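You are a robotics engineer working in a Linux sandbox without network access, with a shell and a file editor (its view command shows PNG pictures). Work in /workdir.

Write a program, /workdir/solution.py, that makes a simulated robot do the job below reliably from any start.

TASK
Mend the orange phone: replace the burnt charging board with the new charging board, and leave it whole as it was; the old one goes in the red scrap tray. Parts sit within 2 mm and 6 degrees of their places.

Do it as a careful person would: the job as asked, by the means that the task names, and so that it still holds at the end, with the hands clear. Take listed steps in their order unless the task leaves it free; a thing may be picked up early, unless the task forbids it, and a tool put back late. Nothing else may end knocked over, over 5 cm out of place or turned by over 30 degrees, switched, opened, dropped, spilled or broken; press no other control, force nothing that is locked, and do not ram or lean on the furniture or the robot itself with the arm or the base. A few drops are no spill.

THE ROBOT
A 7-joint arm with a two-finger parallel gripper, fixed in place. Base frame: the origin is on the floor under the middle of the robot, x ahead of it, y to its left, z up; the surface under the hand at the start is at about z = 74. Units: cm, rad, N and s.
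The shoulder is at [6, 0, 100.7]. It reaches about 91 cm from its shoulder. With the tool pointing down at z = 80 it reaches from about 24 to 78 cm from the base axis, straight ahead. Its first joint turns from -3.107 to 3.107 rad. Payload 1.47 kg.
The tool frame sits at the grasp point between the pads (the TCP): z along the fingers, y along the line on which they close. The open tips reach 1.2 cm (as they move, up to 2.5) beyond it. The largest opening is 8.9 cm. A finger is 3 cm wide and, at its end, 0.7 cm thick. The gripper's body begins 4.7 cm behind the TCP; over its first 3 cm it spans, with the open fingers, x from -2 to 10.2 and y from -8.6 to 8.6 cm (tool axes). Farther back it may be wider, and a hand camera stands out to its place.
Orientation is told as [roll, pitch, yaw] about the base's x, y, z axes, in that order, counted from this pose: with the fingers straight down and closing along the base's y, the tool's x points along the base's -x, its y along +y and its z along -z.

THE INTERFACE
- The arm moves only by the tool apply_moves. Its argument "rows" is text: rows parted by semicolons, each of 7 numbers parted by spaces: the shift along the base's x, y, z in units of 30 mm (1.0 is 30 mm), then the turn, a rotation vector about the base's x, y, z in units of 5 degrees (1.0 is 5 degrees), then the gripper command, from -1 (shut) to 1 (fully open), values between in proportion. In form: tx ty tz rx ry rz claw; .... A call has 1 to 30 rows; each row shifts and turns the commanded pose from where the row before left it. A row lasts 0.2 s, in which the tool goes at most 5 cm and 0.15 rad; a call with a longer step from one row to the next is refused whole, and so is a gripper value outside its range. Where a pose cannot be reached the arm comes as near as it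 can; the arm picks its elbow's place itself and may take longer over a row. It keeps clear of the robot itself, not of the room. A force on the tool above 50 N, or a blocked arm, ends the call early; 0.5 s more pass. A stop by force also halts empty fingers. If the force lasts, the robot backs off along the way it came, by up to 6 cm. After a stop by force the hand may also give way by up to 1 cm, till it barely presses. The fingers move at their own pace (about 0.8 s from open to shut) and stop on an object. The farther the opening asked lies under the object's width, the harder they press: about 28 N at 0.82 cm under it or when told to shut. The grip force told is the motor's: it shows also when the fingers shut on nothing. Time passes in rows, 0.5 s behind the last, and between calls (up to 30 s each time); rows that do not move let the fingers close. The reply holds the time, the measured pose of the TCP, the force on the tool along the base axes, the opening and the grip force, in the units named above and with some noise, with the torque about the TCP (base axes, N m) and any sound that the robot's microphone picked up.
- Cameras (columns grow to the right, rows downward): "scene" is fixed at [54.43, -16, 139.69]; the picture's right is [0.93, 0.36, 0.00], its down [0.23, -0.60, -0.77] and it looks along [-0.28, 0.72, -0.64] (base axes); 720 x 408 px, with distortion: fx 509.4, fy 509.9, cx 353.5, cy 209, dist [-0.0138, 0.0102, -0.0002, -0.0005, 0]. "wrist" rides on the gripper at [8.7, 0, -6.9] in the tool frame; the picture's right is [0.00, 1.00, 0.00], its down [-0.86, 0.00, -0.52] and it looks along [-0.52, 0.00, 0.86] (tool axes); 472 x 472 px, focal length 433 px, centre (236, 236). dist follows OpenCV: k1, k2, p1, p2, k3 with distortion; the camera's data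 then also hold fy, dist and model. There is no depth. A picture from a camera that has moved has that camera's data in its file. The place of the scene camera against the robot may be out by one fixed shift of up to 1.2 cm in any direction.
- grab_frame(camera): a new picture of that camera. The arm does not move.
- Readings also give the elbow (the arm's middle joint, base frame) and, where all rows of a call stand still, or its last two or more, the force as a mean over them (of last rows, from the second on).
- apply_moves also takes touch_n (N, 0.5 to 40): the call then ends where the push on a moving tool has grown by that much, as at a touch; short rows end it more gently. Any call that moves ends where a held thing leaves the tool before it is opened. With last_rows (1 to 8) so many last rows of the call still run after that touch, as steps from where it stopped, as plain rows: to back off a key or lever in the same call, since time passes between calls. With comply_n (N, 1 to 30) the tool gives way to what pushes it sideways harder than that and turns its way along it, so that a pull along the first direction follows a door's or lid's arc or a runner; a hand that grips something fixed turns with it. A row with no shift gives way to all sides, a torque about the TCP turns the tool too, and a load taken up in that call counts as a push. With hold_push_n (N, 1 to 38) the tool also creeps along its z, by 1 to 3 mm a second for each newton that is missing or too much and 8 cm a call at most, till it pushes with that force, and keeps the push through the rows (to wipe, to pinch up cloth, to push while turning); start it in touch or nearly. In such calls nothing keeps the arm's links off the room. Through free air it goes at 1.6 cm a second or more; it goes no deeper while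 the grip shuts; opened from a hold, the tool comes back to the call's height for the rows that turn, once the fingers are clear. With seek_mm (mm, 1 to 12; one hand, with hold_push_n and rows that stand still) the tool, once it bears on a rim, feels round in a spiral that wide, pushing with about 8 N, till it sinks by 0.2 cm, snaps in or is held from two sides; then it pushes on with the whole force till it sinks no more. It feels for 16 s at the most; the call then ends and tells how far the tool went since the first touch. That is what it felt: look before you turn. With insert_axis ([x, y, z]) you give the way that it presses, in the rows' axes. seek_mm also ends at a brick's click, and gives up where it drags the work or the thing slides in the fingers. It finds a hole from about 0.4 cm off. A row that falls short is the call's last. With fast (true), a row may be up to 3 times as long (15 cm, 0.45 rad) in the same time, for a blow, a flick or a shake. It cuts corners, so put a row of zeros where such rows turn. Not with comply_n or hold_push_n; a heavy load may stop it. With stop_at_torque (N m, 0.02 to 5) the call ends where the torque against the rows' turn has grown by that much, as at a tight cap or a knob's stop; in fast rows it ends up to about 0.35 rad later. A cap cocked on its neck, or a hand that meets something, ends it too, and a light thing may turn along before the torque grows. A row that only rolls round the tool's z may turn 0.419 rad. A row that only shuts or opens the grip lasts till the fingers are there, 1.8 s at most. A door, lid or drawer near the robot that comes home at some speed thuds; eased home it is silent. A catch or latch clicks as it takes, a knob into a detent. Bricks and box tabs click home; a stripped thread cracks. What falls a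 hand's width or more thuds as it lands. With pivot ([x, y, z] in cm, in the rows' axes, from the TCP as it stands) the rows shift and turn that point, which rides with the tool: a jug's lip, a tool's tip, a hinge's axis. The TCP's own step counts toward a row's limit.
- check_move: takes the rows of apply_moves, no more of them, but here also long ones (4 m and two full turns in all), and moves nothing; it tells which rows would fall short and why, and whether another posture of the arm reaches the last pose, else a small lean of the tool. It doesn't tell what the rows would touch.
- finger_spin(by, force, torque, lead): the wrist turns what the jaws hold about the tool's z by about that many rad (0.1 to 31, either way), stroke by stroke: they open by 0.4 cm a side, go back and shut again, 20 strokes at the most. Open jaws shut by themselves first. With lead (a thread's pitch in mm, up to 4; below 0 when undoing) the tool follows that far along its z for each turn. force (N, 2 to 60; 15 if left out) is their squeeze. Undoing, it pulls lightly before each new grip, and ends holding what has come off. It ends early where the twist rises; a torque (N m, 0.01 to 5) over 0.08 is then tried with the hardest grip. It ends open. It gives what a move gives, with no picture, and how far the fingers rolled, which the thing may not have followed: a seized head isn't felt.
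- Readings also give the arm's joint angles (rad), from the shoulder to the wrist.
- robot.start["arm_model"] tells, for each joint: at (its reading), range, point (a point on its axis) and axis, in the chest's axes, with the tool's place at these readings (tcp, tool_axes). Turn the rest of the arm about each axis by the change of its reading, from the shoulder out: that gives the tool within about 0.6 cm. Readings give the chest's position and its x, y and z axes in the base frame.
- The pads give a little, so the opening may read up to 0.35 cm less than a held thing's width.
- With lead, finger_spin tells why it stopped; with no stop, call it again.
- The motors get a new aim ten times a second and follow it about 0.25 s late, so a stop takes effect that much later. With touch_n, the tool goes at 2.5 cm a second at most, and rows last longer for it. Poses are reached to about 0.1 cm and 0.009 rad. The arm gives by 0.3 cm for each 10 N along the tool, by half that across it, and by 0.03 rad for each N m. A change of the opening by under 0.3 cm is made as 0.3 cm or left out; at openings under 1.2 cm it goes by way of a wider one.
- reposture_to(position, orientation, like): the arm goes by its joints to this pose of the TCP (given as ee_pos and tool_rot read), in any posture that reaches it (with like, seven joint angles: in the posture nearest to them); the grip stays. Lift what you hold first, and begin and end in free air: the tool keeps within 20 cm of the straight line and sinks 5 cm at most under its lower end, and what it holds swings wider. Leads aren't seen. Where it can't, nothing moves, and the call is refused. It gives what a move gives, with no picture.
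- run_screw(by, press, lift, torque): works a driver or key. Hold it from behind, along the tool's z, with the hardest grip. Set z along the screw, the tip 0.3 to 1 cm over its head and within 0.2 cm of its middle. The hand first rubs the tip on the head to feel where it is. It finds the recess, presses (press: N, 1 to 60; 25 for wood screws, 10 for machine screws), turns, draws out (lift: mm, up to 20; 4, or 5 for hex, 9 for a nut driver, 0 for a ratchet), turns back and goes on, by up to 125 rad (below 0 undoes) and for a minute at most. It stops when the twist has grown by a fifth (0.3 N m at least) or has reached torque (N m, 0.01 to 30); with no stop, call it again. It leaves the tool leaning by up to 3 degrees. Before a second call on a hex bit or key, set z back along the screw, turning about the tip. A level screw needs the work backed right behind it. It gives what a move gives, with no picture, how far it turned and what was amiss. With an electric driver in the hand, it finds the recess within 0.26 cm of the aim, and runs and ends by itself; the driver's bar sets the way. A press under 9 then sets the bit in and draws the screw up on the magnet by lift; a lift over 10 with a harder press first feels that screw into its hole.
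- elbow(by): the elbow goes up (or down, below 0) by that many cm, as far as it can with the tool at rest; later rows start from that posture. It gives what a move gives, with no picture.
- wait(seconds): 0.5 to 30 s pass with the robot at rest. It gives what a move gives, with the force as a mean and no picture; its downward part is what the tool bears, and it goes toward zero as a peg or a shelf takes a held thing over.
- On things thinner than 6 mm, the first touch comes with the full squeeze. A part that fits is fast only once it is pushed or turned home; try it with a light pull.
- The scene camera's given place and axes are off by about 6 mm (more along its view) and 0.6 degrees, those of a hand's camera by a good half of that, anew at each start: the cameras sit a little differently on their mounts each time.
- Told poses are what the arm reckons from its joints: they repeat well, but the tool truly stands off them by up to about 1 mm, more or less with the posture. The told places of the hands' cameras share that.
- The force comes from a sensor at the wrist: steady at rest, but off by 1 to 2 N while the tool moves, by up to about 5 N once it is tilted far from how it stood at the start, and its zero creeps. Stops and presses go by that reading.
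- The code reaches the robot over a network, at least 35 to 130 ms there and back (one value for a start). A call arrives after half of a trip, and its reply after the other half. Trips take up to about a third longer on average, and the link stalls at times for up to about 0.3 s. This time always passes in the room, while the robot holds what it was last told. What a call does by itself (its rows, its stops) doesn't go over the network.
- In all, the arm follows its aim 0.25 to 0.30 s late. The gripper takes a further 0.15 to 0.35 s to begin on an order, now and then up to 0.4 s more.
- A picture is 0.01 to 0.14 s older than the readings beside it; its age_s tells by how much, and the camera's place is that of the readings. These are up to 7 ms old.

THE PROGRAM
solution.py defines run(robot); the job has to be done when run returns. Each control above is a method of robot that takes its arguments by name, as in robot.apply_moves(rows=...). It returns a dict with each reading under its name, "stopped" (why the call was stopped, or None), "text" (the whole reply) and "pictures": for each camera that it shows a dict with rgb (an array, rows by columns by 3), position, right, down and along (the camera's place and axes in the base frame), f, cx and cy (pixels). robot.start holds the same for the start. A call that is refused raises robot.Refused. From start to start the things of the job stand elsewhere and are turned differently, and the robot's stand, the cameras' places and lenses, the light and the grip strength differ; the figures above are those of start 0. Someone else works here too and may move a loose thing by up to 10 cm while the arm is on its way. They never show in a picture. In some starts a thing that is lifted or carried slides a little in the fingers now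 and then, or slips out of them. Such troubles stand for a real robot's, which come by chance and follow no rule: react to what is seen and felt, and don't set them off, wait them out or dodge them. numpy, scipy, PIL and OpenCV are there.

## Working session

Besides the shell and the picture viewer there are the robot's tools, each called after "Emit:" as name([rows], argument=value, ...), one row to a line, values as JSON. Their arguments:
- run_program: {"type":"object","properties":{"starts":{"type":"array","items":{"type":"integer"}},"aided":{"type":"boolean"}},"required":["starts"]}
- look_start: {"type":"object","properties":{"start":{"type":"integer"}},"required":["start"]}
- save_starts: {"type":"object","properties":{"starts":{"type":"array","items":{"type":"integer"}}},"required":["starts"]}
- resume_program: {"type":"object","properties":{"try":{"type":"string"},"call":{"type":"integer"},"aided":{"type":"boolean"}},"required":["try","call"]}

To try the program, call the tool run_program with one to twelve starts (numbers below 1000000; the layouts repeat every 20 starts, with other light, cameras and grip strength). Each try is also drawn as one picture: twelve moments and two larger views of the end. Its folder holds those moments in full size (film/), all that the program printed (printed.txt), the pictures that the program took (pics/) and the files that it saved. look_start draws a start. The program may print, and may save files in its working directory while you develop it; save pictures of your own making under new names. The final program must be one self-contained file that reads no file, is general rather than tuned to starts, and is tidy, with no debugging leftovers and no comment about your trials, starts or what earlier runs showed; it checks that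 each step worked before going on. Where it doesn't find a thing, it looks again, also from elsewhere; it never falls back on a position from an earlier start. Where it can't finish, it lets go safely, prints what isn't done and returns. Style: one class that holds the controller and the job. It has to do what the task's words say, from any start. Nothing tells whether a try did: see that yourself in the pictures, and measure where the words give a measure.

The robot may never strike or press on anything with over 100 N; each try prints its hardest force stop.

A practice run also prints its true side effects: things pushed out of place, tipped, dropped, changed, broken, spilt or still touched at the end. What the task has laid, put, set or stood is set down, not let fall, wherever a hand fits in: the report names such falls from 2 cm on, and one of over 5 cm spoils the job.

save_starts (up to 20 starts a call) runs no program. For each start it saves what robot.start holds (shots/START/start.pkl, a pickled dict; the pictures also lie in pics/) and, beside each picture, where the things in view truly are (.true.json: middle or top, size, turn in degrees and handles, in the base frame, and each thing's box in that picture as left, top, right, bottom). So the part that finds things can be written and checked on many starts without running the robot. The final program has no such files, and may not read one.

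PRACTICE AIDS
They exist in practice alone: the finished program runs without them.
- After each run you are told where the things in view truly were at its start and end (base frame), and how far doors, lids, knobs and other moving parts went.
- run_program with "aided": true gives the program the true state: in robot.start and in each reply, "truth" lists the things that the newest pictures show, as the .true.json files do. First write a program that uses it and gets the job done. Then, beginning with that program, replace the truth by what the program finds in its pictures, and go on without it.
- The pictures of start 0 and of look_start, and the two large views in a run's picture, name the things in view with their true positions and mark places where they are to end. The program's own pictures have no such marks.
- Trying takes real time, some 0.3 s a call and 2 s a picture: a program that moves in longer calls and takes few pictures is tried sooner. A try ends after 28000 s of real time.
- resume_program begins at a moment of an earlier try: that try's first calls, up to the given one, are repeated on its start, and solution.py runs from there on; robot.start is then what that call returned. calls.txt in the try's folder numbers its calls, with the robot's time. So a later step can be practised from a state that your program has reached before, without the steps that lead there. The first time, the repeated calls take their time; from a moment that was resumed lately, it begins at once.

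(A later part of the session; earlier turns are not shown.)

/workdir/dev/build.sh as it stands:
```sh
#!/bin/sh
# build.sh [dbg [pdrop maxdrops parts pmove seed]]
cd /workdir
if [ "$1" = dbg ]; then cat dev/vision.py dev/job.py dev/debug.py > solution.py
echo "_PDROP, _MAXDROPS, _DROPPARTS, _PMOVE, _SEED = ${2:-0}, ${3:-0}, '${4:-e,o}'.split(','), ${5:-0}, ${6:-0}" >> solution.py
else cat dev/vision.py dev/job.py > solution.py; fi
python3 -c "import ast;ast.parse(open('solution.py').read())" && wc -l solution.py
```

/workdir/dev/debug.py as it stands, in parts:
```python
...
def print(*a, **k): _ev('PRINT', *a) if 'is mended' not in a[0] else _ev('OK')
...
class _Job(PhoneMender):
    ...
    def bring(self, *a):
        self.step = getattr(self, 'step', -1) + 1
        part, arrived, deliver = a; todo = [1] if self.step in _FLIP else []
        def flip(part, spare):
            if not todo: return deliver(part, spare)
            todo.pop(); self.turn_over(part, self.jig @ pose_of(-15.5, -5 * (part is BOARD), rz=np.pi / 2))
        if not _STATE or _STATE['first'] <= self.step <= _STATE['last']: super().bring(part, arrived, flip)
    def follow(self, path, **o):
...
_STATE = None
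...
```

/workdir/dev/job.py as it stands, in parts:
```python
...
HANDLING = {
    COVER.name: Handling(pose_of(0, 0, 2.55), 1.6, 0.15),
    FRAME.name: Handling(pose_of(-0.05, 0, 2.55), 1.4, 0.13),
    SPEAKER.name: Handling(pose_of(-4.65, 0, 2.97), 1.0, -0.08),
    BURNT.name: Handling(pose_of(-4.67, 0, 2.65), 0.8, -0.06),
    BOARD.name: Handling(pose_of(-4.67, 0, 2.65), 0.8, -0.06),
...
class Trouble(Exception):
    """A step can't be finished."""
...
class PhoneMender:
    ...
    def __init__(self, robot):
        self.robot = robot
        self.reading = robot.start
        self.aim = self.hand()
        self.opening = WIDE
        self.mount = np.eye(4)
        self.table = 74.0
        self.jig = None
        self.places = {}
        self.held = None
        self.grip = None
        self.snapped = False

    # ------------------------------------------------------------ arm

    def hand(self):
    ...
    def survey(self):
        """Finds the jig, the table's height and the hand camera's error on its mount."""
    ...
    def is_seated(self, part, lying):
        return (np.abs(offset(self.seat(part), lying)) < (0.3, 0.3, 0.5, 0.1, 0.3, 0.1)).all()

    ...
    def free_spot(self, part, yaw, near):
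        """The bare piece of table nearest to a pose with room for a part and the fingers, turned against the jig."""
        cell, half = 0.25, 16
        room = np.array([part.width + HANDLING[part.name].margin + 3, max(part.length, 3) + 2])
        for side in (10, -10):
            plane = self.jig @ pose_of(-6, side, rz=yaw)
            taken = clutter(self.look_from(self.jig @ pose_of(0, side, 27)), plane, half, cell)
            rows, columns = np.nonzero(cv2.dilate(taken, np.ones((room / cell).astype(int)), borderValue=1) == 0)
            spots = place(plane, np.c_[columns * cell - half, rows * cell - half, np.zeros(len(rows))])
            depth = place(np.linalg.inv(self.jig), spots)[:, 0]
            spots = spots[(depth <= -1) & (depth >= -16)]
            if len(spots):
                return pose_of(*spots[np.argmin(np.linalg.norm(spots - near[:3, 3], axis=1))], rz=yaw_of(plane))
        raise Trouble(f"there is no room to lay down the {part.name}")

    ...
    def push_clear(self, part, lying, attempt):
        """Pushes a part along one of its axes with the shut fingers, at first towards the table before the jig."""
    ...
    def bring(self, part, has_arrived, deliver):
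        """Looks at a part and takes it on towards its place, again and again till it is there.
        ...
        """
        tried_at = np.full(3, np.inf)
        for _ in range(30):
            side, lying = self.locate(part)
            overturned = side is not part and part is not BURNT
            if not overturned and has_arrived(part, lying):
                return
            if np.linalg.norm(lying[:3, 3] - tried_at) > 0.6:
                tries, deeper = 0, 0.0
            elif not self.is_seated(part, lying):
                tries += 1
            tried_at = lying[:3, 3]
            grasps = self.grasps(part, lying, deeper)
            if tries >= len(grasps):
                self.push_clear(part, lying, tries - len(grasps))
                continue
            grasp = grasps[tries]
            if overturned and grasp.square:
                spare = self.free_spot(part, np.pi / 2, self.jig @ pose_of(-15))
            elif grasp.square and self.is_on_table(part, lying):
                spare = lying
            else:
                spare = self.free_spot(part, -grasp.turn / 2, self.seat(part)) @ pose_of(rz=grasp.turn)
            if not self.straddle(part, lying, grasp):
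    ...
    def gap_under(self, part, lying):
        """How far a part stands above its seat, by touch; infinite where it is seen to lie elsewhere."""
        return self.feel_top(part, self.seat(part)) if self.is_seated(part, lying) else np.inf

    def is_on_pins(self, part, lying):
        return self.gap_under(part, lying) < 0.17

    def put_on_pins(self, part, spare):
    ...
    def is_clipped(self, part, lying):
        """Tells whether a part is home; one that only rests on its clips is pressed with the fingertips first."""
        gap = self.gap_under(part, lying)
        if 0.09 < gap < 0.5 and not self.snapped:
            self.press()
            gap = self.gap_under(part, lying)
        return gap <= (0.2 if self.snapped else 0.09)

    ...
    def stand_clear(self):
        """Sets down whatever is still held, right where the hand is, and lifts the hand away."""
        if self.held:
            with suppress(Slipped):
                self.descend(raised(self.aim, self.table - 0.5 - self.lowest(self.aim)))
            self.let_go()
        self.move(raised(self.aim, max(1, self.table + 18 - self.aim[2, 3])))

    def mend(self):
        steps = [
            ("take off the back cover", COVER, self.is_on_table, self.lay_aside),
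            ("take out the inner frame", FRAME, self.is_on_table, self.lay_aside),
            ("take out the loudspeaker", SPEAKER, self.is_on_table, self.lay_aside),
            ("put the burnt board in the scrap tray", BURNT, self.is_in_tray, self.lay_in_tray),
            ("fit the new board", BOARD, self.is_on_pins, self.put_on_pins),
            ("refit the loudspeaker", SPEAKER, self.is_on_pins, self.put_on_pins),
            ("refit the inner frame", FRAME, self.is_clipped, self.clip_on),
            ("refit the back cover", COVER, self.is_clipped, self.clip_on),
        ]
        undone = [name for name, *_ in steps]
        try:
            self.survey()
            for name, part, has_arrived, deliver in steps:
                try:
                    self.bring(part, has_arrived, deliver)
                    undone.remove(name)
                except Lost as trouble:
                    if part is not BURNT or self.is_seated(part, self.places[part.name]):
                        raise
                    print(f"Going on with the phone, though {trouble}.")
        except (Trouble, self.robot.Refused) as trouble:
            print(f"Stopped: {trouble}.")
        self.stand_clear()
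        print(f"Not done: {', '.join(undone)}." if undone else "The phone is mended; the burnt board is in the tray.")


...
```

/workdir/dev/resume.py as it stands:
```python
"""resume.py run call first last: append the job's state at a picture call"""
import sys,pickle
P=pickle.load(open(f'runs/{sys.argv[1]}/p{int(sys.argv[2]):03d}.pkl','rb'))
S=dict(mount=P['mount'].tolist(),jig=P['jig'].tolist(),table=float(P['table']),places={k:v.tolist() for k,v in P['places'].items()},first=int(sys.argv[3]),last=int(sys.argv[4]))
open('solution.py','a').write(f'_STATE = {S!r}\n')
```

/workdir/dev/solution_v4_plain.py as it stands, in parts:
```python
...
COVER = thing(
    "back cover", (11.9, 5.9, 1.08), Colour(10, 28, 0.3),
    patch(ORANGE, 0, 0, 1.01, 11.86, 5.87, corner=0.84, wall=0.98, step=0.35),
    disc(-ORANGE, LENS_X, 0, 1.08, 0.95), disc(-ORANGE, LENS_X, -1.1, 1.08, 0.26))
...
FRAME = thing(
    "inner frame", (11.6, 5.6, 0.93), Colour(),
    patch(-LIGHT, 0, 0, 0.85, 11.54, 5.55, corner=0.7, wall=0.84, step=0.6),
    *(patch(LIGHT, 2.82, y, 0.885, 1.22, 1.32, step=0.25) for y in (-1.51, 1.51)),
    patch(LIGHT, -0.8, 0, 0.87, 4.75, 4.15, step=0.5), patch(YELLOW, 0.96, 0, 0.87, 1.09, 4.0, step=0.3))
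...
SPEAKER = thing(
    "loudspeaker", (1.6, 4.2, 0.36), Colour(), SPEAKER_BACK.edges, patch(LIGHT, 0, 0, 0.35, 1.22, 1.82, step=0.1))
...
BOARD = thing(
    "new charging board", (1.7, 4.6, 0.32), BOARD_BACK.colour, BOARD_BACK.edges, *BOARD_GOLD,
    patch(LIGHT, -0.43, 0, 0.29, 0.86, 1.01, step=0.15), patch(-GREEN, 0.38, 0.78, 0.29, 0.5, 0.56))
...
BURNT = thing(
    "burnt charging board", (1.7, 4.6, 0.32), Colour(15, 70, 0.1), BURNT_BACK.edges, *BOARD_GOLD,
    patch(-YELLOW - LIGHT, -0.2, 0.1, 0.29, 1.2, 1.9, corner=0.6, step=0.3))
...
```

View /workdir/pics/b.png

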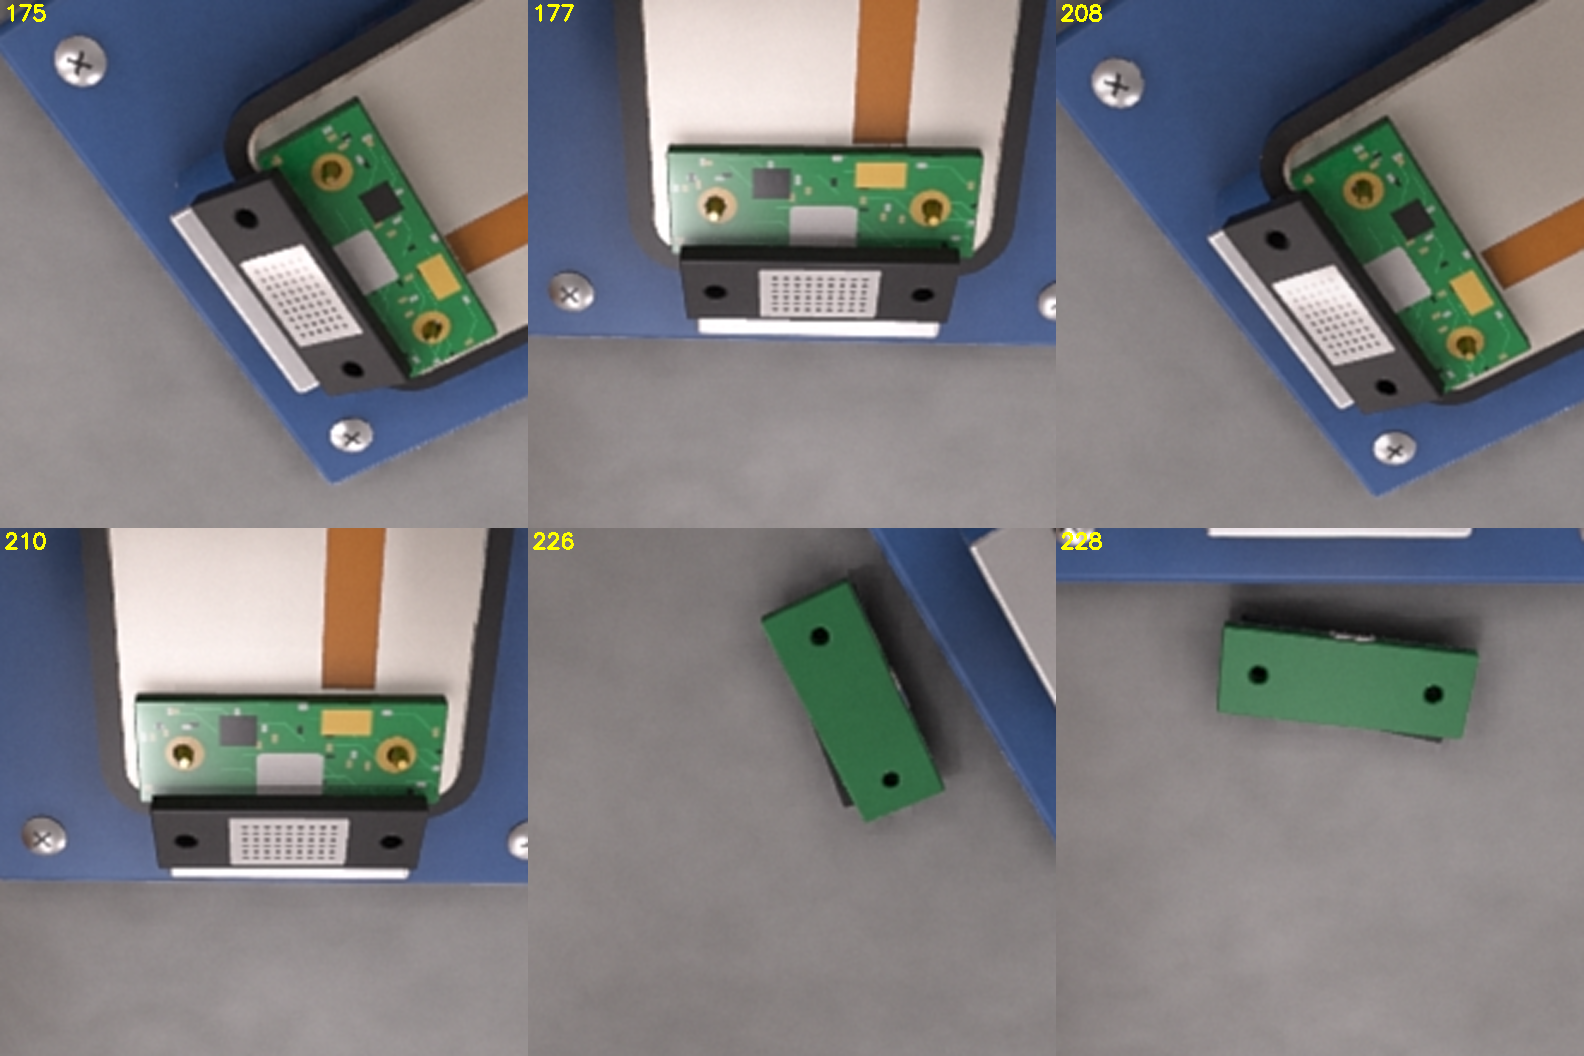

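View /workdir/pics/a.png

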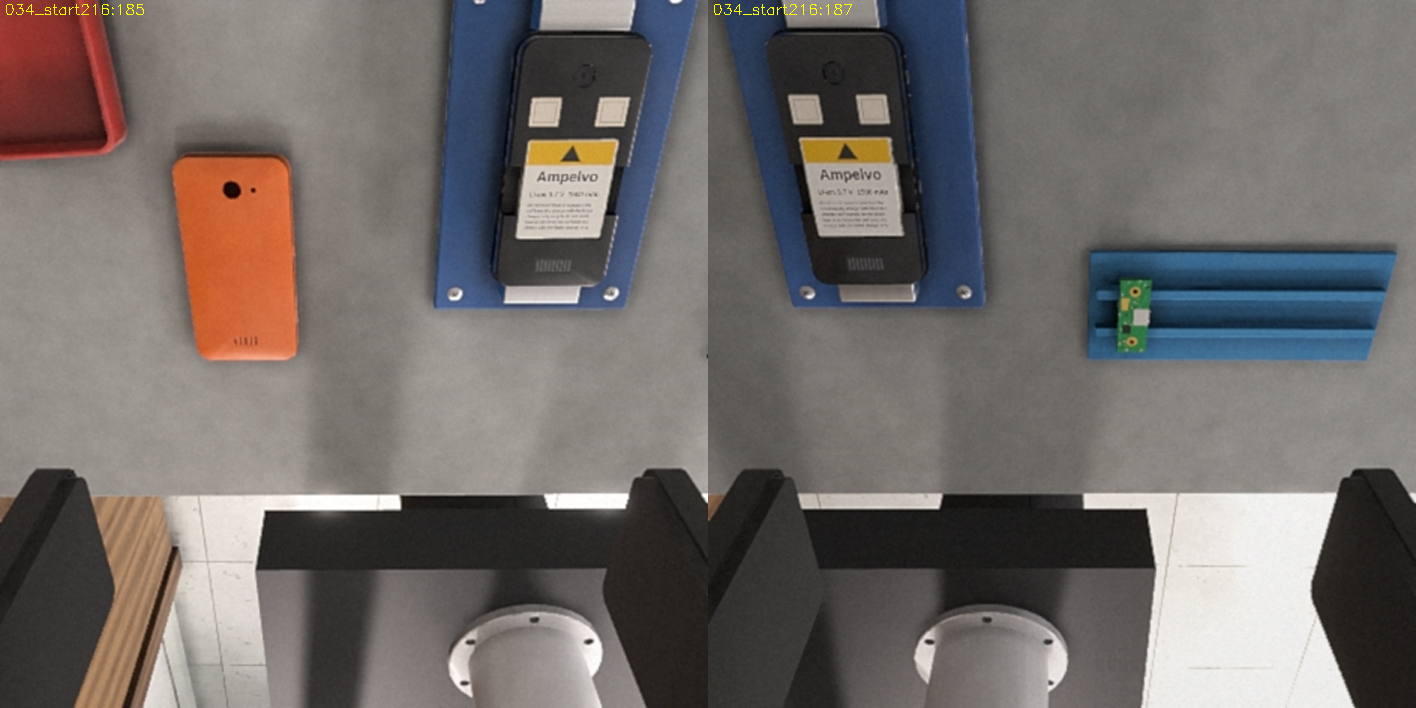

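```bash
cd /workdir && cat > solution.py <<'EOF'
def run(robot):
    for step in range(1):
        o = robot.grab_frame(camera='wrist')
        print([(t['name'], t.get('centre'), t.get('tilt'), t.get('foot_top_z')) for t in o['truth'] if 'board' in t['name'] or 'speaker' in t['name']])
EOF
sed -n 217,222p runs/034_start217/calls.txt
```

```text
217 343.5 s apply_moves
218 344.5 s apply_moves
219 345.9 s apply_moves
220 347.6 s apply_moves
221 349.6 s apply_moves
222 350.8 s apply_moves
```

Emit:
resume_program(try="034_start217", call=220, aided=true)

```text
start 217: the program ran to its end; ended at 348 s after 1 calls; force stops 0; side effects: mend speaker is still touched; picture: runs/035_start217/film.png
truly, at the start (base frame, cm): new charging board middle [50.3, 32.1, 75.3], turned 82.0 degrees; orange back cover middle [41.0, 46.7, 77.1], turned -45.0 degrees; mend scrap top [25.1, 68.9, 74.4], turned -42.0 degrees; red scrap tray middle [25.1, 68.9, 75.2], turned -42.0 degrees
truly, at the end (base frame, cm): new charging board middle [37.7, 43.4, 78.1], turned -45.0 degrees; loudspeaker middle [36.7, 42.4, 78.3], turned -45.0 degrees; white battery middle [22.4, 44.0, 74.6], turned -45.0 degrees; inner frame middle [23.0, 44.5, 74.5], turned -45.0 degrees; orange back cover middle [32.2, 54.0, 74.5], turned -45.0 degrees; ribbed parts rest middle [56.3, 31.2, 74.5], turned -8.0 degrees; phone leaflet middle [59.4, 59.4, 87.3], turned -39.0 degrees
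[('new charging board', [37.7, 43.4, 78.1], 2, [77.9, 78.4]), ('loudspeaker', [36.7, 42.4, 78.3], 22, [77.8, 78.8])]
```

```bash
cd /workdir && ls runs/035_start217/pics; python3 - <<'EOF'
import cv2,glob
f=sorted(glob.glob('runs/035_start217/pics/*wrist.png'))[-1]
im=cv2.imread(f)[220:460,90:390]
cv2.imwrite('pics/a.png',cv2.resize(im,None,fx=3,fy=3,interpolation=cv2.INTER_CUBIC))
EOF
```

```text
260_wrist.json
260_wrist.png
```

View /workdir/pics/a.png

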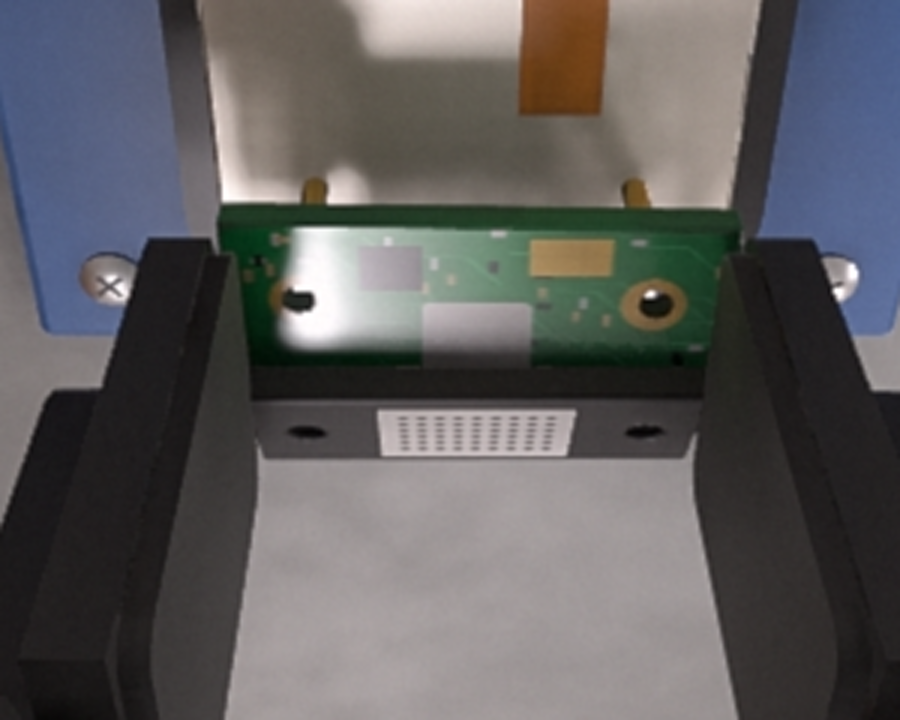

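```bash
cd /workdir && python3 - <<'EOF'
s=open('dev/job.py').read()
def rep(a,b):
    global s
    assert s.count(a)==1,(s.count(a),a)
    s=s.replace(a,b)
rep('''        room = np.array([part.width + HANDLING[part.name].margin + 3, max(part.length, 3) + 2])
        for side in (10, -10):
''','''        for side, gap in ((10, 2), (-10, 2), (10, 0.5), (-10, 0.5)):
            room = np.array([part.width + HANDLING[part.name].margin + 1, max(part.length, 3)]) + gap
''')
rep('''                tries, deeper = 0, 0.0
''','''                tries, pushes, deeper = 0, 0, 0.0
''')
rep('''                self.push_clear(part, lying, tries - len(grasps))
''','''                self.push_clear(part, lying, pushes)
                pushes += 1
''')
rep('''        return self.gap_under(part, lying) < 0.17
''','''        gap = self.gap_under(part, lying)
        if gap < -0.2:
            raise Trouble(f"something is missing under the {part.name}")
        return gap < 0.17
''')
old=s[s.index("    def mend(self):"):s.index("def run(robot):")]
new='''    def work_through(self):
        """Opens the phone and builds it up again. Each step begins with a look whether it is needed."""
        if self.jig is None:
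            self.survey()
        for part in (COVER, FRAME, SPEAKER, BURNT):
            self.finished.discard(part.name)
            try:
                if part is BURNT:
                    self.bring(part, self.is_in_tray, self.lay_in_tray)
                    self.finished.add(part.name)
                else:
                    self.bring(part, self.is_on_table, self.lay_aside)
            except Lost:
                if self.is_seated(part, self.places[part.name]):
                    raise
        for part in (BOARD, SPEAKER, FRAME, COVER):
            self.finished.discard(part.name)
            if part in (FRAME, COVER):
                self.bring(part, self.is_clipped, self.clip_on)
            else:
                self.bring(part, self.is_on_pins, self.put_on_pins)
            self.finished.add(part.name)

    def mend(self):
        """Does the job; after trouble it begins once more from the top, as that may have undone an earlier step."""
        for _ in range(2):
            try:
                self.work_through()
                break
            except (Trouble, self.robot.Refused) as trouble:
                print(f"Stopped: {trouble}.")
            finally:
                self.stand_clear()
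        astray = [part.name for part in (BURNT, BOARD, SPEAKER, FRAME, COVER) if part.name not in self.finished]
        if astray:
            print(f"Not done; not known to be in place: {', '.join(astray)}.")
        else:
            print("The phone is mended; the burnt board is in the tray.")


'''
new=new.replace("if part in (FRAME, COVER):","if part is FRAME or part is COVER:")
s=s.replace(old,new)
rep('''        self.snapped = False

    # ---''','''        self.snapped = False
        self.finished = set()

    # ---''')
open('dev/job.py','w').write(s)
s=open('dev/debug.py').read()
rep("if not _STATE or _STATE['first'] <= self.step <= _STATE['last']:","if not _STATE or _STATE['first'] <= self.step <= _STATE['last']:")
open('dev/debug.py','w').write(s)
EOF
dev/build.sh dbg; python3 dev/resume.py 034_start217 226 5 15; sed -n 224,226p runs/034_start217/calls.txt
```

```text
1168 solution.py
224 353.0 s apply_moves
225 355.3 s apply_moves
226 355.3 s grab_frame
```

Emit:
resume_program(try="034_start217", call=225, aided=true)

```text
start 217: the program ran to its end; ended at 1401 s after 603 calls; force stops 0; side effects: none; picture: runs/036_start217/film.png
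truly, at the start (base frame, cm): new charging board middle [50.3, 32.1, 75.3], turned 82.0 degrees; orange back cover middle [41.0, 46.7, 77.1], turned -45.0 degrees; mend scrap top [25.1, 68.9, 74.4], turned -42.0 degrees; red scrap tray middle [25.1, 68.9, 75.2], turned -42.0 degrees
truly, at the end (base frame, cm): inner frame middle [41.0, 46.7, 77.0], turned -45.0 degrees; orange back cover middle [41.0, 46.7, 77.1], turned -45.0 degrees; burnt charging board middle [24.9, 68.8, 74.6], turned 138.0 degrees; mend scrap top [25.1, 68.9, 74.4], turned -42.0 degrees; phone leaflet middle [59.4, 59.4, 87.3], turned -39.0 degrees; ribbed parts rest middle [56.3, 31.2, 74.5], turned -8.0 degrees; red scrap tray middle [25.1, 68.9, 75.2], turned -42.0 degrees
PRINT Stopped: the loudspeaker can't be found. | 330 BACK new [-10.3  -0.2   0.3] | 330 TILTED new 180 [-10.3  -0.2   0.3] | 338 GRASP new turn 0 shift 0.0 lean 0 BLOCKED | 344 BACK new [-10.3  -0.2   0.4] | 344 TILTED new 180 [-10.3  -0.2   0.4] | 351 GRASP new turn 90 shift 0.0 lean 0 BLOCKED | 357 BACK new [-10.3  -0.2   0.4] | 357 TILTED new 180 [-10.3  -0.2   0.4] | 364 GRASP new turn 0 shift 1.0 lean 0 BLOCKED | 370 BACK new [-10.3  -0.2   0.4] | 370 TILTED new 180 [-10.3  -0.2   0.4] | 378 GRASP new turn 0 shift -1.0 lean 0 ok | 389 BACK new [-14.7   0.    0. ] | 389 TILTED new 180 [-14.7   0.    0. ] | 398 TURN new [-15.    5.2] | 469 GRASP loudspeaker turn 0 shift -0.0 lean 0 BLOCKED | 480 GRASP loudspeaker turn 90 shift -0.0 lean 0 BLOCKED | 493 GRASP loudspeaker turn 0 shift 1.0 lean 0 ok | OK
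END NNNNLLIba tries 12 felt [0.03, -0.01, 0.02, 0.01]
```

```bash
cd /workdir && cat dev/build.sh && wc -l dev/vision.py dev/job.py && cat dev/vision.py
```

```text
#!/bin/sh
# build.sh [dbg [pdrop maxdrops parts pmove seed]]
cd /workdir
if [ "$1" = dbg ]; then cat dev/vision.py dev/job.py dev/debug.py > solution.py
echo "_PDROP, _MAXDROPS, _DROPPARTS, _PMOVE, _SEED = ${2:-0}, ${3:-0}, '${4:-e,o}'.split(','), ${5:-0}, ${6:-0}" >> solution.py
else cat dev/vision.py dev/job.py > solution.py; fi
python3 -c "import ast;ast.parse(open('solution.py').read())" && wc -l solution.py
  411 dev/vision.py
  610 dev/job.py
 1021 total
"""Mends the orange phone: swaps its burnt charging board for the new one.

The phone is opened from the top down (back cover, inner frame with the battery in it,
loudspeaker, burnt board) and built up again in the leaflet's order. Things are found by
fitting their coloured edges to pictures. Units: cm, rad, N. A pose is a 4 x 4 matrix; a
thing's own frame has its origin in the middle of its underside, x towards the phone's top
end and z up.
"""
from collections import namedtuple
from contextlib import suppress

import cv2
import numpy as np
from scipy.spatial.transform import Rotation

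# ---------------------------------------------------------------- geometry


def pose_of(x=0.0, y=0.0, z=0.0, rx=0.0, ry=0.0, rz=0.0):
    """The pose with this position and this rotation vector."""
    pose = np.eye(4)
    pose[:3, :3] = Rotation.from_rotvec([rx, ry, rz]).as_matrix()
    pose[:3, 3] = x, y, z
    return pose


def vector_of(pose):
    """The position and the rotation vector of a pose, as six numbers."""
    return np.r_[pose[:3, 3], Rotation.from_matrix(pose[:3, :3]).as_rotvec()]


def offset(origin, pose):
    """Where a pose lies as seen from another, as six numbers."""
    return vector_of(np.linalg.inv(origin) @ pose)


def place(pose, points):
    """Points of a pose's own frame, told in the outer frame."""
    return np.asarray(points, float) @ pose[:3, :3].T + pose[:3, 3]


def yaw_of(pose):
    return np.arctan2(pose[1, 0], pose[0, 0])


def tilt_of(pose):
    return np.arccos(min(1.0, abs(pose[2, 2])))


def level(pose, z=None):
    """The pose without its tilt, and at height z if that is given."""
    return pose_of(pose[0, 3], pose[1, 3], pose[2, 3] if z is None else z, rz=yaw_of(pose))


def raised(pose, height):
    return pose_of(z=height) @ pose


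def box(pose, xs, ys, zs):
    """The corners of a box in a pose's own frame, told in the outer frame."""
    return place(pose, [(x, y, z) for x in xs for y in ys for z in zs])


def wrap(angle):
    return (angle + np.pi) % (2 * np.pi) - np.pi


def tip_reach(opening):
    """How far the fingertips stand beyond the TCP; the fingers swing on 5.5 cm links."""
    return np.sqrt(5.5 ** 2 - (opening / 2 - 0.89) ** 2) - 2.99


# ---------------------------------------------------------------- what things look like

# A tint is the way in which the colour (r, g, b) changes from outside a shape to inside it.
LIGHT = np.array([0.33, 0.33, 0.33])
ORANGE = np.array([0.8, -0.3, -0.5])
RED = np.array([1.0, -0.6, -0.4])
YELLOW = np.array([0.5, 0.3, -0.8])
GREEN = np.array([-0.6, 1.3, -0.7])
BLUE = np.array([-0.9, 0.0, 0.9])

Edges = namedtuple("Edges", "points normals walls tints")
Thing = namedtuple("Thing", "name length width height colour edges")
# The colour of a thing's face: a range of hues, in degrees from red, and a range of strengths.
Colour = namedtuple("Colour", "first_hue last_hue weakest strongest", defaults=(-180, 180, 0, np.inf))


def patch(tint, x, y, z, length, width, corner=0.0, wall=0.0, step=0.2):
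    """Edge points round a level rectangle with round corners, and the wall below its rim."""
    points, normals = [], []
    half = np.array([length, width]) / 2 - corner
    for quarter in range(4):
        angle = quarter * np.pi / 2
        out = np.array([np.cos(angle), np.sin(angle)])
        along = np.array([-out[1], out[0]])
        depth, span = abs(out @ half), abs(along @ half)
        count = int(round(2 * span / step))
        for share in (np.arange(count) + 0.5) / max(count, 1):
            points.append(out * (depth + corner) + along * span * (2 * share - 1))
            normals.append(out)
        count = max(2, int(round(corner * np.pi / 2 / step))) if corner else 0
        for share in (np.arange(count) + 0.5) / max(count, 1):
            normal = out * np.cos(share * np.pi / 2) + along * np.sin(share * np.pi / 2)
            points.append(out * depth + along * span + corner * normal)
            normals.append(normal)
    count = len(points)
    return Edges(np.c_[np.array(points) + (x, y), np.full(count, z)], np.c_[normals, np.zeros(count)],
                 np.full(count, wall), np.tile(tint, (count, 1)))


def disc(tint, x, y, z, diameter, step=0.15):
    return patch(tint, x, y, z, diameter, diameter, corner=diameter / 2, step=step)


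def thing(name, size, colour, *shapes):
    return Thing(name, *size, colour, Edges(*(np.concatenate(field) for field in zip(*shapes))))


def underside(item, pose):
    """The corners of a thing's underside."""
    return box(pose, (-item.length / 2, item.length / 2), (-item.width / 2, item.width / 2), [0])


PIN_Y = (-1.6, 1.6)
LENS_X = 4.3
COVER = thing(
    "back cover", (11.9, 5.9, 1.08), Colour(10, 28, 0.3),
    patch(ORANGE, 0, 0, 1.01, 11.86, 5.87, corner=0.84, wall=0.98, step=0.35),
    disc(-ORANGE, LENS_X, 0, 1.08, 0.95), disc(-ORANGE, LENS_X, -1.1, 1.08, 0.26))
PHONE = thing(
    "phone in its jig", (16.8, 10.8, 3.63), Colour(),
    COVER.edges._replace(points=COVER.edges.points + (0, 0, 2.55)),
    patch(BLUE, 0, 0, 0.75, 16.9, 10.92, corner=0.1, wall=0.36, step=0.6),
    *(disc(-BLUE, x, y, 0.9, 0.82) for x in (-7.4, 7.4) for y in (-4.4, 4.4)))
FRAME = thing(
    "inner frame", (11.6, 5.6, 0.93), Colour(),
    patch(-LIGHT, 0, 0, 0.85, 11.54, 5.55, corner=0.7, wall=0.84, step=0.6),
    *(patch(LIGHT, 2.82, y, 0.885, 1.22, 1.32, step=0.25) for y in (-1.51, 1.51)),
    patch(LIGHT, -0.8, 0, 0.87, 4.75, 4.15, step=0.5), patch(YELLOW, 0.96, 0, 0.87, 1.09, 4.0, step=0.3))
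SPEAKER_BACK = thing(
    "loudspeaker", (1.6, 4.2, 0.36), Colour(strongest=0.175),
    patch(-LIGHT, 0, 0, 0.31, 1.61, 4.22, wall=0.27, step=0.25),
    *(disc(-LIGHT, 0, y, 0.35, 0.38, step=0.1) for y in PIN_Y))
SPEAKER = thing(
    "loudspeaker", (1.6, 4.2, 0.36), Colour(), SPEAKER_BACK.edges, patch(LIGHT, 0, 0, 0.35, 1.22, 1.82, step=0.1))
BOARD_HOLES = [disc(-LIGHT, 0, y, 0.29, 0.3) for y in PIN_Y]
BOARD_GOLD = [patch(YELLOW + LIGHT, 0.53, -0.82, 0.29, 0.41, 0.74, step=0.15),
              *(disc(YELLOW + LIGHT, 0, y, 0.29, 0.59) for y in PIN_Y)]
BOARD_BACK = thing(
    "new charging board", (1.7, 4.6, 0.32), Colour(80, 170, 0.1),
    patch(GREEN, 0, 0, 0.29, 1.65, 4.59, wall=0.3, step=0.25), *BOARD_HOLES)
BOARD = thing(
    "new charging board", (1.7, 4.6, 0.32), BOARD_BACK.colour, BOARD_BACK.edges, *BOARD_GOLD,
    patch(LIGHT, -0.43, 0, 0.29, 0.86, 1.01, step=0.15), patch(-GREEN, 0.38, 0.78, 0.29, 0.5, 0.56))
BURNT_BACK = thing(
    "burnt charging board", (1.7, 4.6, 0.32), Colour(15, 70, 0.15),
    patch(0.6 * GREEN - LIGHT, 0, 0, 0.29, 1.67, 4.6, wall=0.3, step=0.25), *BOARD_HOLES)
BURNT = thing(
    "burnt charging board", (1.7, 4.6, 0.32), Colour(15, 70, 0.1), BURNT_BACK.edges, *BOARD_GOLD,
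    patch(-YELLOW - LIGHT, -0.2, 0.1, 0.29, 1.2, 1.9, corner=0.6, step=0.3))
# The small parts as they look when they lie upside down.
BACKS = {back.name: back for back in (SPEAKER_BACK, BOARD_BACK, BURNT_BACK)}
TRAY = thing(
    "scrap tray", (8.0, 11.0, 2.5), Colour(-15, 10, 0.2),
    patch(RED, 0, 0, 2.41, 7.97, 11.0, corner=0.8, wall=2.18, step=0.4))

# ---------------------------------------------------------------- pictures

View = namedtuple("View", "image pose focal centre dist clear")
# The quality of a fit is the share of the edge points in sight that lie on an edge of the picture.
Fit = namedtuple("Fit", "pose quality")
GOOD = 0.5

FLAT = (1, 1, 0.02, 0, 0, 0.2)
UPRIGHT = (1, 1, 0.5, 0, 0, 0.2)
LOOSE = (1, 1, 1, 0.3, 0.3, 0.2)
MOUNT_SLACK = (0.5, 0.5, 0.5, 0.01, 0.01, 0.01)
FAR_REACHES = (24, 16, 10, 6, 4, 2, 2)


def view_of(picture):
    """A picture with its camera's pose and lens; 'clear' marks the pixels that may be used."""
    pose = np.eye(4)
    pose[:3, :3] = Rotation.from_matrix(np.c_[picture["right"], picture["down"], picture["along"]]).as_matrix()
    pose[:3, 3] = picture["position"]
    image = cv2.GaussianBlur(np.asarray(picture["rgb"], np.float32), (0, 0), 0.7)
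    return View(image, pose, np.array([picture["f"], picture.get("fy", picture["f"])]),
                np.array([picture["cx"], picture["cy"]]) - 0.5, np.array(picture.get("dist", np.zeros(5))),
                np.ones(image.shape[:2], np.float32))


def project(view, points):
    """The pixels at which points of the base frame show."""
    local = (points - view.pose[:3, 3]) @ view.pose[:3, :3]
    flat = local[..., :2] / np.maximum(local[..., 2:], 0.1)
    radius = np.minimum((flat ** 2).sum(-1, keepdims=True), 1.0)
    return flat * (1 + view.dist[0] * radius + view.dist[1] * radius ** 2) * view.focal + view.centre


def sample(image, pixels, border=cv2.BORDER_CONSTANT):
    return cv2.remap(image, np.clip(pixels, -1e4, 1e4).astype(np.float32), None, cv2.INTER_LINEAR, borderMode=border)


def top_view(view, pose, half_length, half_width, cell):
    """The picture laid onto a pose's x-y plane (columns along x, rows along y), and its usable part."""
    x, y = np.meshgrid(np.arange(-half_length, half_length, cell), np.arange(-half_width, half_width, cell))
    pixels = project(view, place(pose, np.dstack([x, y, np.zeros_like(x)])))
    pixel_size = np.linalg.norm(view.pose[:3, 3] - pose[:3, 3]) / view.focal[0]
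    image = cv2.GaussianBlur(view.image, (0, 0), max(0.3, 0.4 * cell / pixel_size))
    return sample(image, pixels, cv2.BORDER_REPLICATE), sample(view.clear, pixels) > 0.99


def blobs(view, tint, height, count=6):
    """The middles of the picture's largest patches of a tint, as points at a height."""
    share = view.image @ tint / (view.image.mean(2) + 20)
    _, _, stats, centres = cv2.connectedComponentsWithStats(((share > 0.45) * view.clear).astype(np.uint8))
    largest = 1 + np.argsort(-stats[1:, cv2.CC_STAT_AREA])[:count]
    rays = np.c_[(centres[largest] - view.centre) / view.focal, np.ones(len(largest))] @ view.pose[:3, :3].T
    return [view.pose[:3, 3] + ray * (height - view.pose[2, 3]) / ray[2] for ray in rays if ray[2] < -0.1]


def candidates(item, view, spot, radius, count=6):
    """Level poses near a spot (x, y and the height it lies on) whose edges suit the picture best."""
    size = max(item.length, item.width)
    cell = size / 45
    plane = pose_of(spot[0], spot[1], spot[2] + item.height)
    half = radius + size / 2
    image, clear = top_view(view, plane, half, half, cell)
    image = cv2.GaussianBlur(image, (0, 0), 0.8)
    brightness = image.mean(2) + 20
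    tints, tint_of = np.unique(item.edges.tints, axis=0, return_inverse=True)
    margin = int(0.6 * size / cell) + 2
    fields = []
    for tint in tints:
        signal = (image @ tint).astype(np.float32)
        slope = np.dstack([cv2.Sobel(signal, -1, 1, 0), cv2.Sobel(signal, -1, 0, 1)]) / (-8 * brightness[..., None])
        slope *= (clear / (np.linalg.norm(slope, axis=2) + 0.03))[..., None]
        fields.append(np.pad(slope.astype(np.float32), ((margin, margin), (margin, margin), (0, 0))))
    eye = view.pose[:3, 3] - spot
    rows, columns = clear.shape
    scores = []
    yaws = np.radians(np.arange(0, 360, 5))
    for yaw in yaws:
        turn = pose_of(rz=yaw)
        points, normals = place(turn, item.edges.points), place(turn, item.edges.normals)
        points[:, 2] -= item.edges.walls * (((eye - points) * normals).sum(1) > 0)
        rays = eye - points
        cells = (points + rays * (item.height - points[:, 2:]) / rays[:, 2:])[:, :2] / cell
        cells = np.clip(np.round(cells).astype(int) + margin, 0, 2 * margin)
        score = np.zeros((rows, columns), np.float32)
        for (column, row), normal, index in zip(cells, normals.astype(np.float32), tint_of.ravel()):
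            window = fields[index][row:row + rows, column:column + columns]
            score += window[..., 0] * normal[0] + window[..., 1] * normal[1]
        scores.append(score)
    scores = np.array(scores)
    found = []
    for _ in range(count):
        turn, row, column = np.unravel_index(np.argmax(scores), scores.shape)
        found.append(pose_of(spot[0] - half + column * cell, spot[1] - half + row * cell, spot[2], rz=yaws[turn]))
        near = (turn + np.arange(-5, 6)) % len(yaws)
        scores[near, max(row - 10, 0):row + 11, max(column - 10, 0):column + 11] = -np.inf
    return found


def match_edges(item, view, pose, reach):
    """Looks for each edge point across its edge, up to reach pixels away.

    Gives the points (in the thing's frame), the pixels found, the edge normals in the picture,
    which points were found, and which are in sight at all.
    """
    edges = item.edges
    eye = place(np.linalg.inv(pose), view.pose[:3, 3])
    facing = ((eye - edges.points) * edges.normals).sum(1) > 0
    points = edges.points - np.outer(edges.walls * facing, [0, 0, 1])
    pixels = project(view, place(pose, points))
    along = project(view, place(pose, points + 0.01 * np.cross([0, 0, 1], edges.normals))) - pixels
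    along /= np.linalg.norm(along, axis=1, keepdims=True) + 1e-9
    across = along[:, ::-1] * (1, -1)
    outward = project(view, place(pose, points + 0.01 * edges.normals)) - pixels
    across *= np.sign((across * outward).sum(1, keepdims=True))
    steps = np.arange(-reach - 1.5, reach + 1.6, 0.5)
    line = pixels[:, None] + steps[None, :, None] * across[:, None]
    colours = sum(sample(view.image, line + side * along[:, None], cv2.BORDER_REPLICATE) for side in (-1, 0, 1)) / 3
    signal = (colours * edges.tints[:, None]).sum(2)
    slope = (signal[:, :-4] - signal[:, 4:]) / (colours.mean((1, 2))[:, None] + 20)
    steps = steps[2:-2]
    peaks = (slope[:, 1:-1] >= slope[:, :-2]) & (slope[:, 1:-1] >= slope[:, 2:])
    best = 1 + np.argmax(peaks * slope[:, 1:-1] * (1 - 0.6 * (steps[1:-1] / reach) ** 2), axis=1)
    index = np.arange(len(points))
    before, strength, after = slope[index, best - 1], slope[index, best], slope[index, best + 1]
    shift = steps[best] + 0.25 * np.clip((before - after) / np.minimum(before - 2 * strength + after, -1e-6), -1, 1)
    in_sight = sample(view.clear, pixels[None])[0] > 0.99
    found = in_sight & peaks[index, best - 1] & (strength > 0.06)
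    return points, pixels + shift[:, None] * across, across, found, in_sight


def fit(item, views, guess, slack, mount_slack=None, reaches=(8, 5, 3, 2, 2)):
    """Refines a thing's pose in one or more views.

    slack tells how far it may lie from the guess (three shifts and three turns in its own
    frame). With mount_slack the camera's error on its mount is fitted too, and returned.
    In the last rounds each of several views may shift by a few pixels, for the errors of
    the arm's readings.
    """
    spread = np.r_[slack, mount_slack or np.zeros(6), np.zeros(2 * len(views))]
    state = np.zeros(len(spread))

    def scene(values):
        mount = pose_of(*values[6:12])
        return guess @ pose_of(*values[:6]), [view._replace(pose=view.pose @ mount, centre=view.centre + shift)
                                              for view, shift in zip(views, values[12:].reshape(-1, 2))]

    def misses(values, matches):
        pose, seen = scene(values)
        return np.concatenate([((project(view, place(pose, points)) - pixels) * across).sum(1)
                               for view, (points, pixels, across, _, _) in zip(seen, matches)])

    for reach in reaches:
        if reach <= 4 and len(views) > 1:
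            spread[12:] = 2
        free = np.flatnonzero(spread)
        pose, seen = scene(state)
        matches = [match_edges(item, view, pose, reach) for view in seen]
        found, in_sight = (np.concatenate([match[k] for match in matches]) for k in (3, 4))
        miss = misses(state, matches)
        slopes = np.array([(misses(state + nudge, matches) - miss) / 1e-4 for nudge in 1e-4 * np.eye(len(state))[free]]).T
        change = np.zeros(len(free))
        for _ in range(5):
            weights = found / (1 + ((miss + slopes @ change) / (0.3 * reach)) ** 2)
            prior = 4.0 / spread[free] ** 2
            change = -np.linalg.solve(slopes.T * weights @ slopes + np.diag(prior),
                                      slopes.T * weights @ miss + prior * state[free])
        state[free] += change
        miss = miss + slopes @ change
    distance = np.mean([np.linalg.norm(view.pose[:3, 3] - guess[:3, 3]) for view in views])
    tolerance = np.clip(0.01 * min(item.length, item.width) * views[0].focal[0] / distance, 1.0, 1.8)
    quality = (found & (np.abs(miss) < tolerance)).sum() / max(in_sight.sum(), 0.35 * len(in_sight))
    result = Fit(scene(state)[0], quality)
    return result if mount_slack is None else (result, pose_of(*state[6:12]))


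def best_of(fits):
    return max(fits, key=lambda found: found.quality, default=Fit(None, 0.0))


def face_colour(item, view, pose):
    """The colour where a thing's face would be, as a complex number: its angle is the hue, its size the strength."""
    image, clear = top_view(view, raised(pose, item.height), 0.4 * item.length, 0.45 * item.width, item.length / 30)
    if not clear.any():
        return 0j
    red, green, blue = image[clear].T
    colour = complex(np.median(2 * red - green - blue), np.sqrt(3) * np.median(green - blue))
    return colour / (np.median(red + green + blue) + 1)


def has_colour(item, views, pose):
    """Tells whether a thing's own colour shows at a pose. The view with the least glare counts."""
    colour = max((face_colour(item, view, pose) for view in views), key=abs)
    first_hue, last_hue, weakest, strongest = item.colour
    return first_hue <= np.angle(colour, deg=True) <= last_hue and weakest <= abs(colour) <= strongest


def orange_at_lens(view, jig):
    """How orange the picture is where the phone's dark lens would be."""
    return (top_view(view, jig @ pose_of(LENS_X, 0, PHONE.height), 0.5, 0.5, 0.1)[0] @ ORANGE).mean()


def search(item, view, spots, radius, slack):
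    """The fits of a thing near some spots, the best first and one for each place."""
    fits = [fit(item, [view], guess, slack) for spot in spots for guess in candidates(item, view, spot, radius)]
    distinct = []
    for found in sorted(fits, key=lambda found: -found.quality):
        pixel = project(view, found.pose[:3, 3])
        apart = all(np.linalg.norm(pixel - project(view, other.pose[:3, 3])) > 15 for other in distinct)
        if apart and has_colour(item, [view], found.pose):
            distinct.append(found)
    return distinct


def recognise(item, views, guess):
    """The side of a thing that shows near a guess (the thing itself or its back) and its pose, or None."""
    side, reaches = item, FAR_REACHES[1:]
    found = best_of(fit(item, views, guess @ pose_of(rz=yaw), LOOSE, reaches=reaches) for yaw in (0, np.pi))
    if item.name in BACKS:
        plain = fit(BACKS[item.name], views, guess, LOOSE, reaches=reaches)
        if plain.quality > max(0.65, found.quality / 0.7):
            side, found = BACKS[item.name], plain
    return (side, found.pose) if found.quality >= GOOD and has_colour(side, views, found.pose) else None


def clutter(view, plane, half, cell):
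    """A map of a square of the table: 1 where it can't be seen or something lies on it, else 0."""
    image, clear = top_view(view, plane, half, half, cell)
    colour = np.log(image + 10)
    shade = colour.mean(2)
    hue = colour - shade[..., None]
    coloured = np.linalg.norm(hue - np.median(hue[clear], axis=0), axis=2) > 0.25
    edged = np.hypot(*np.gradient(cv2.GaussianBlur(shade, (0, 0), 0.7))) > 0.09
    return (~clear | coloured | edged).astype(np.uint8)


def without_fingers(view, hand, opening):
    """The view without the pixels that the fingers cover."""
    tip = -tip_reach(opening)
    clear = view.clear.copy()
    for side in (-1, 1):
        for thickness, end in ((0.85, tip - 0.05), (1.6, tip + 1.8)):
            corners = box(hand, (-1.6, 1.6), side * (opening / 2 + np.array([-0.08, thickness])), (end, tip + 6))
            cv2.fillConvexPoly(clear, cv2.convexHull(project(view, corners).astype(np.int32)), 0)
    return view._replace(clear=clear)
```

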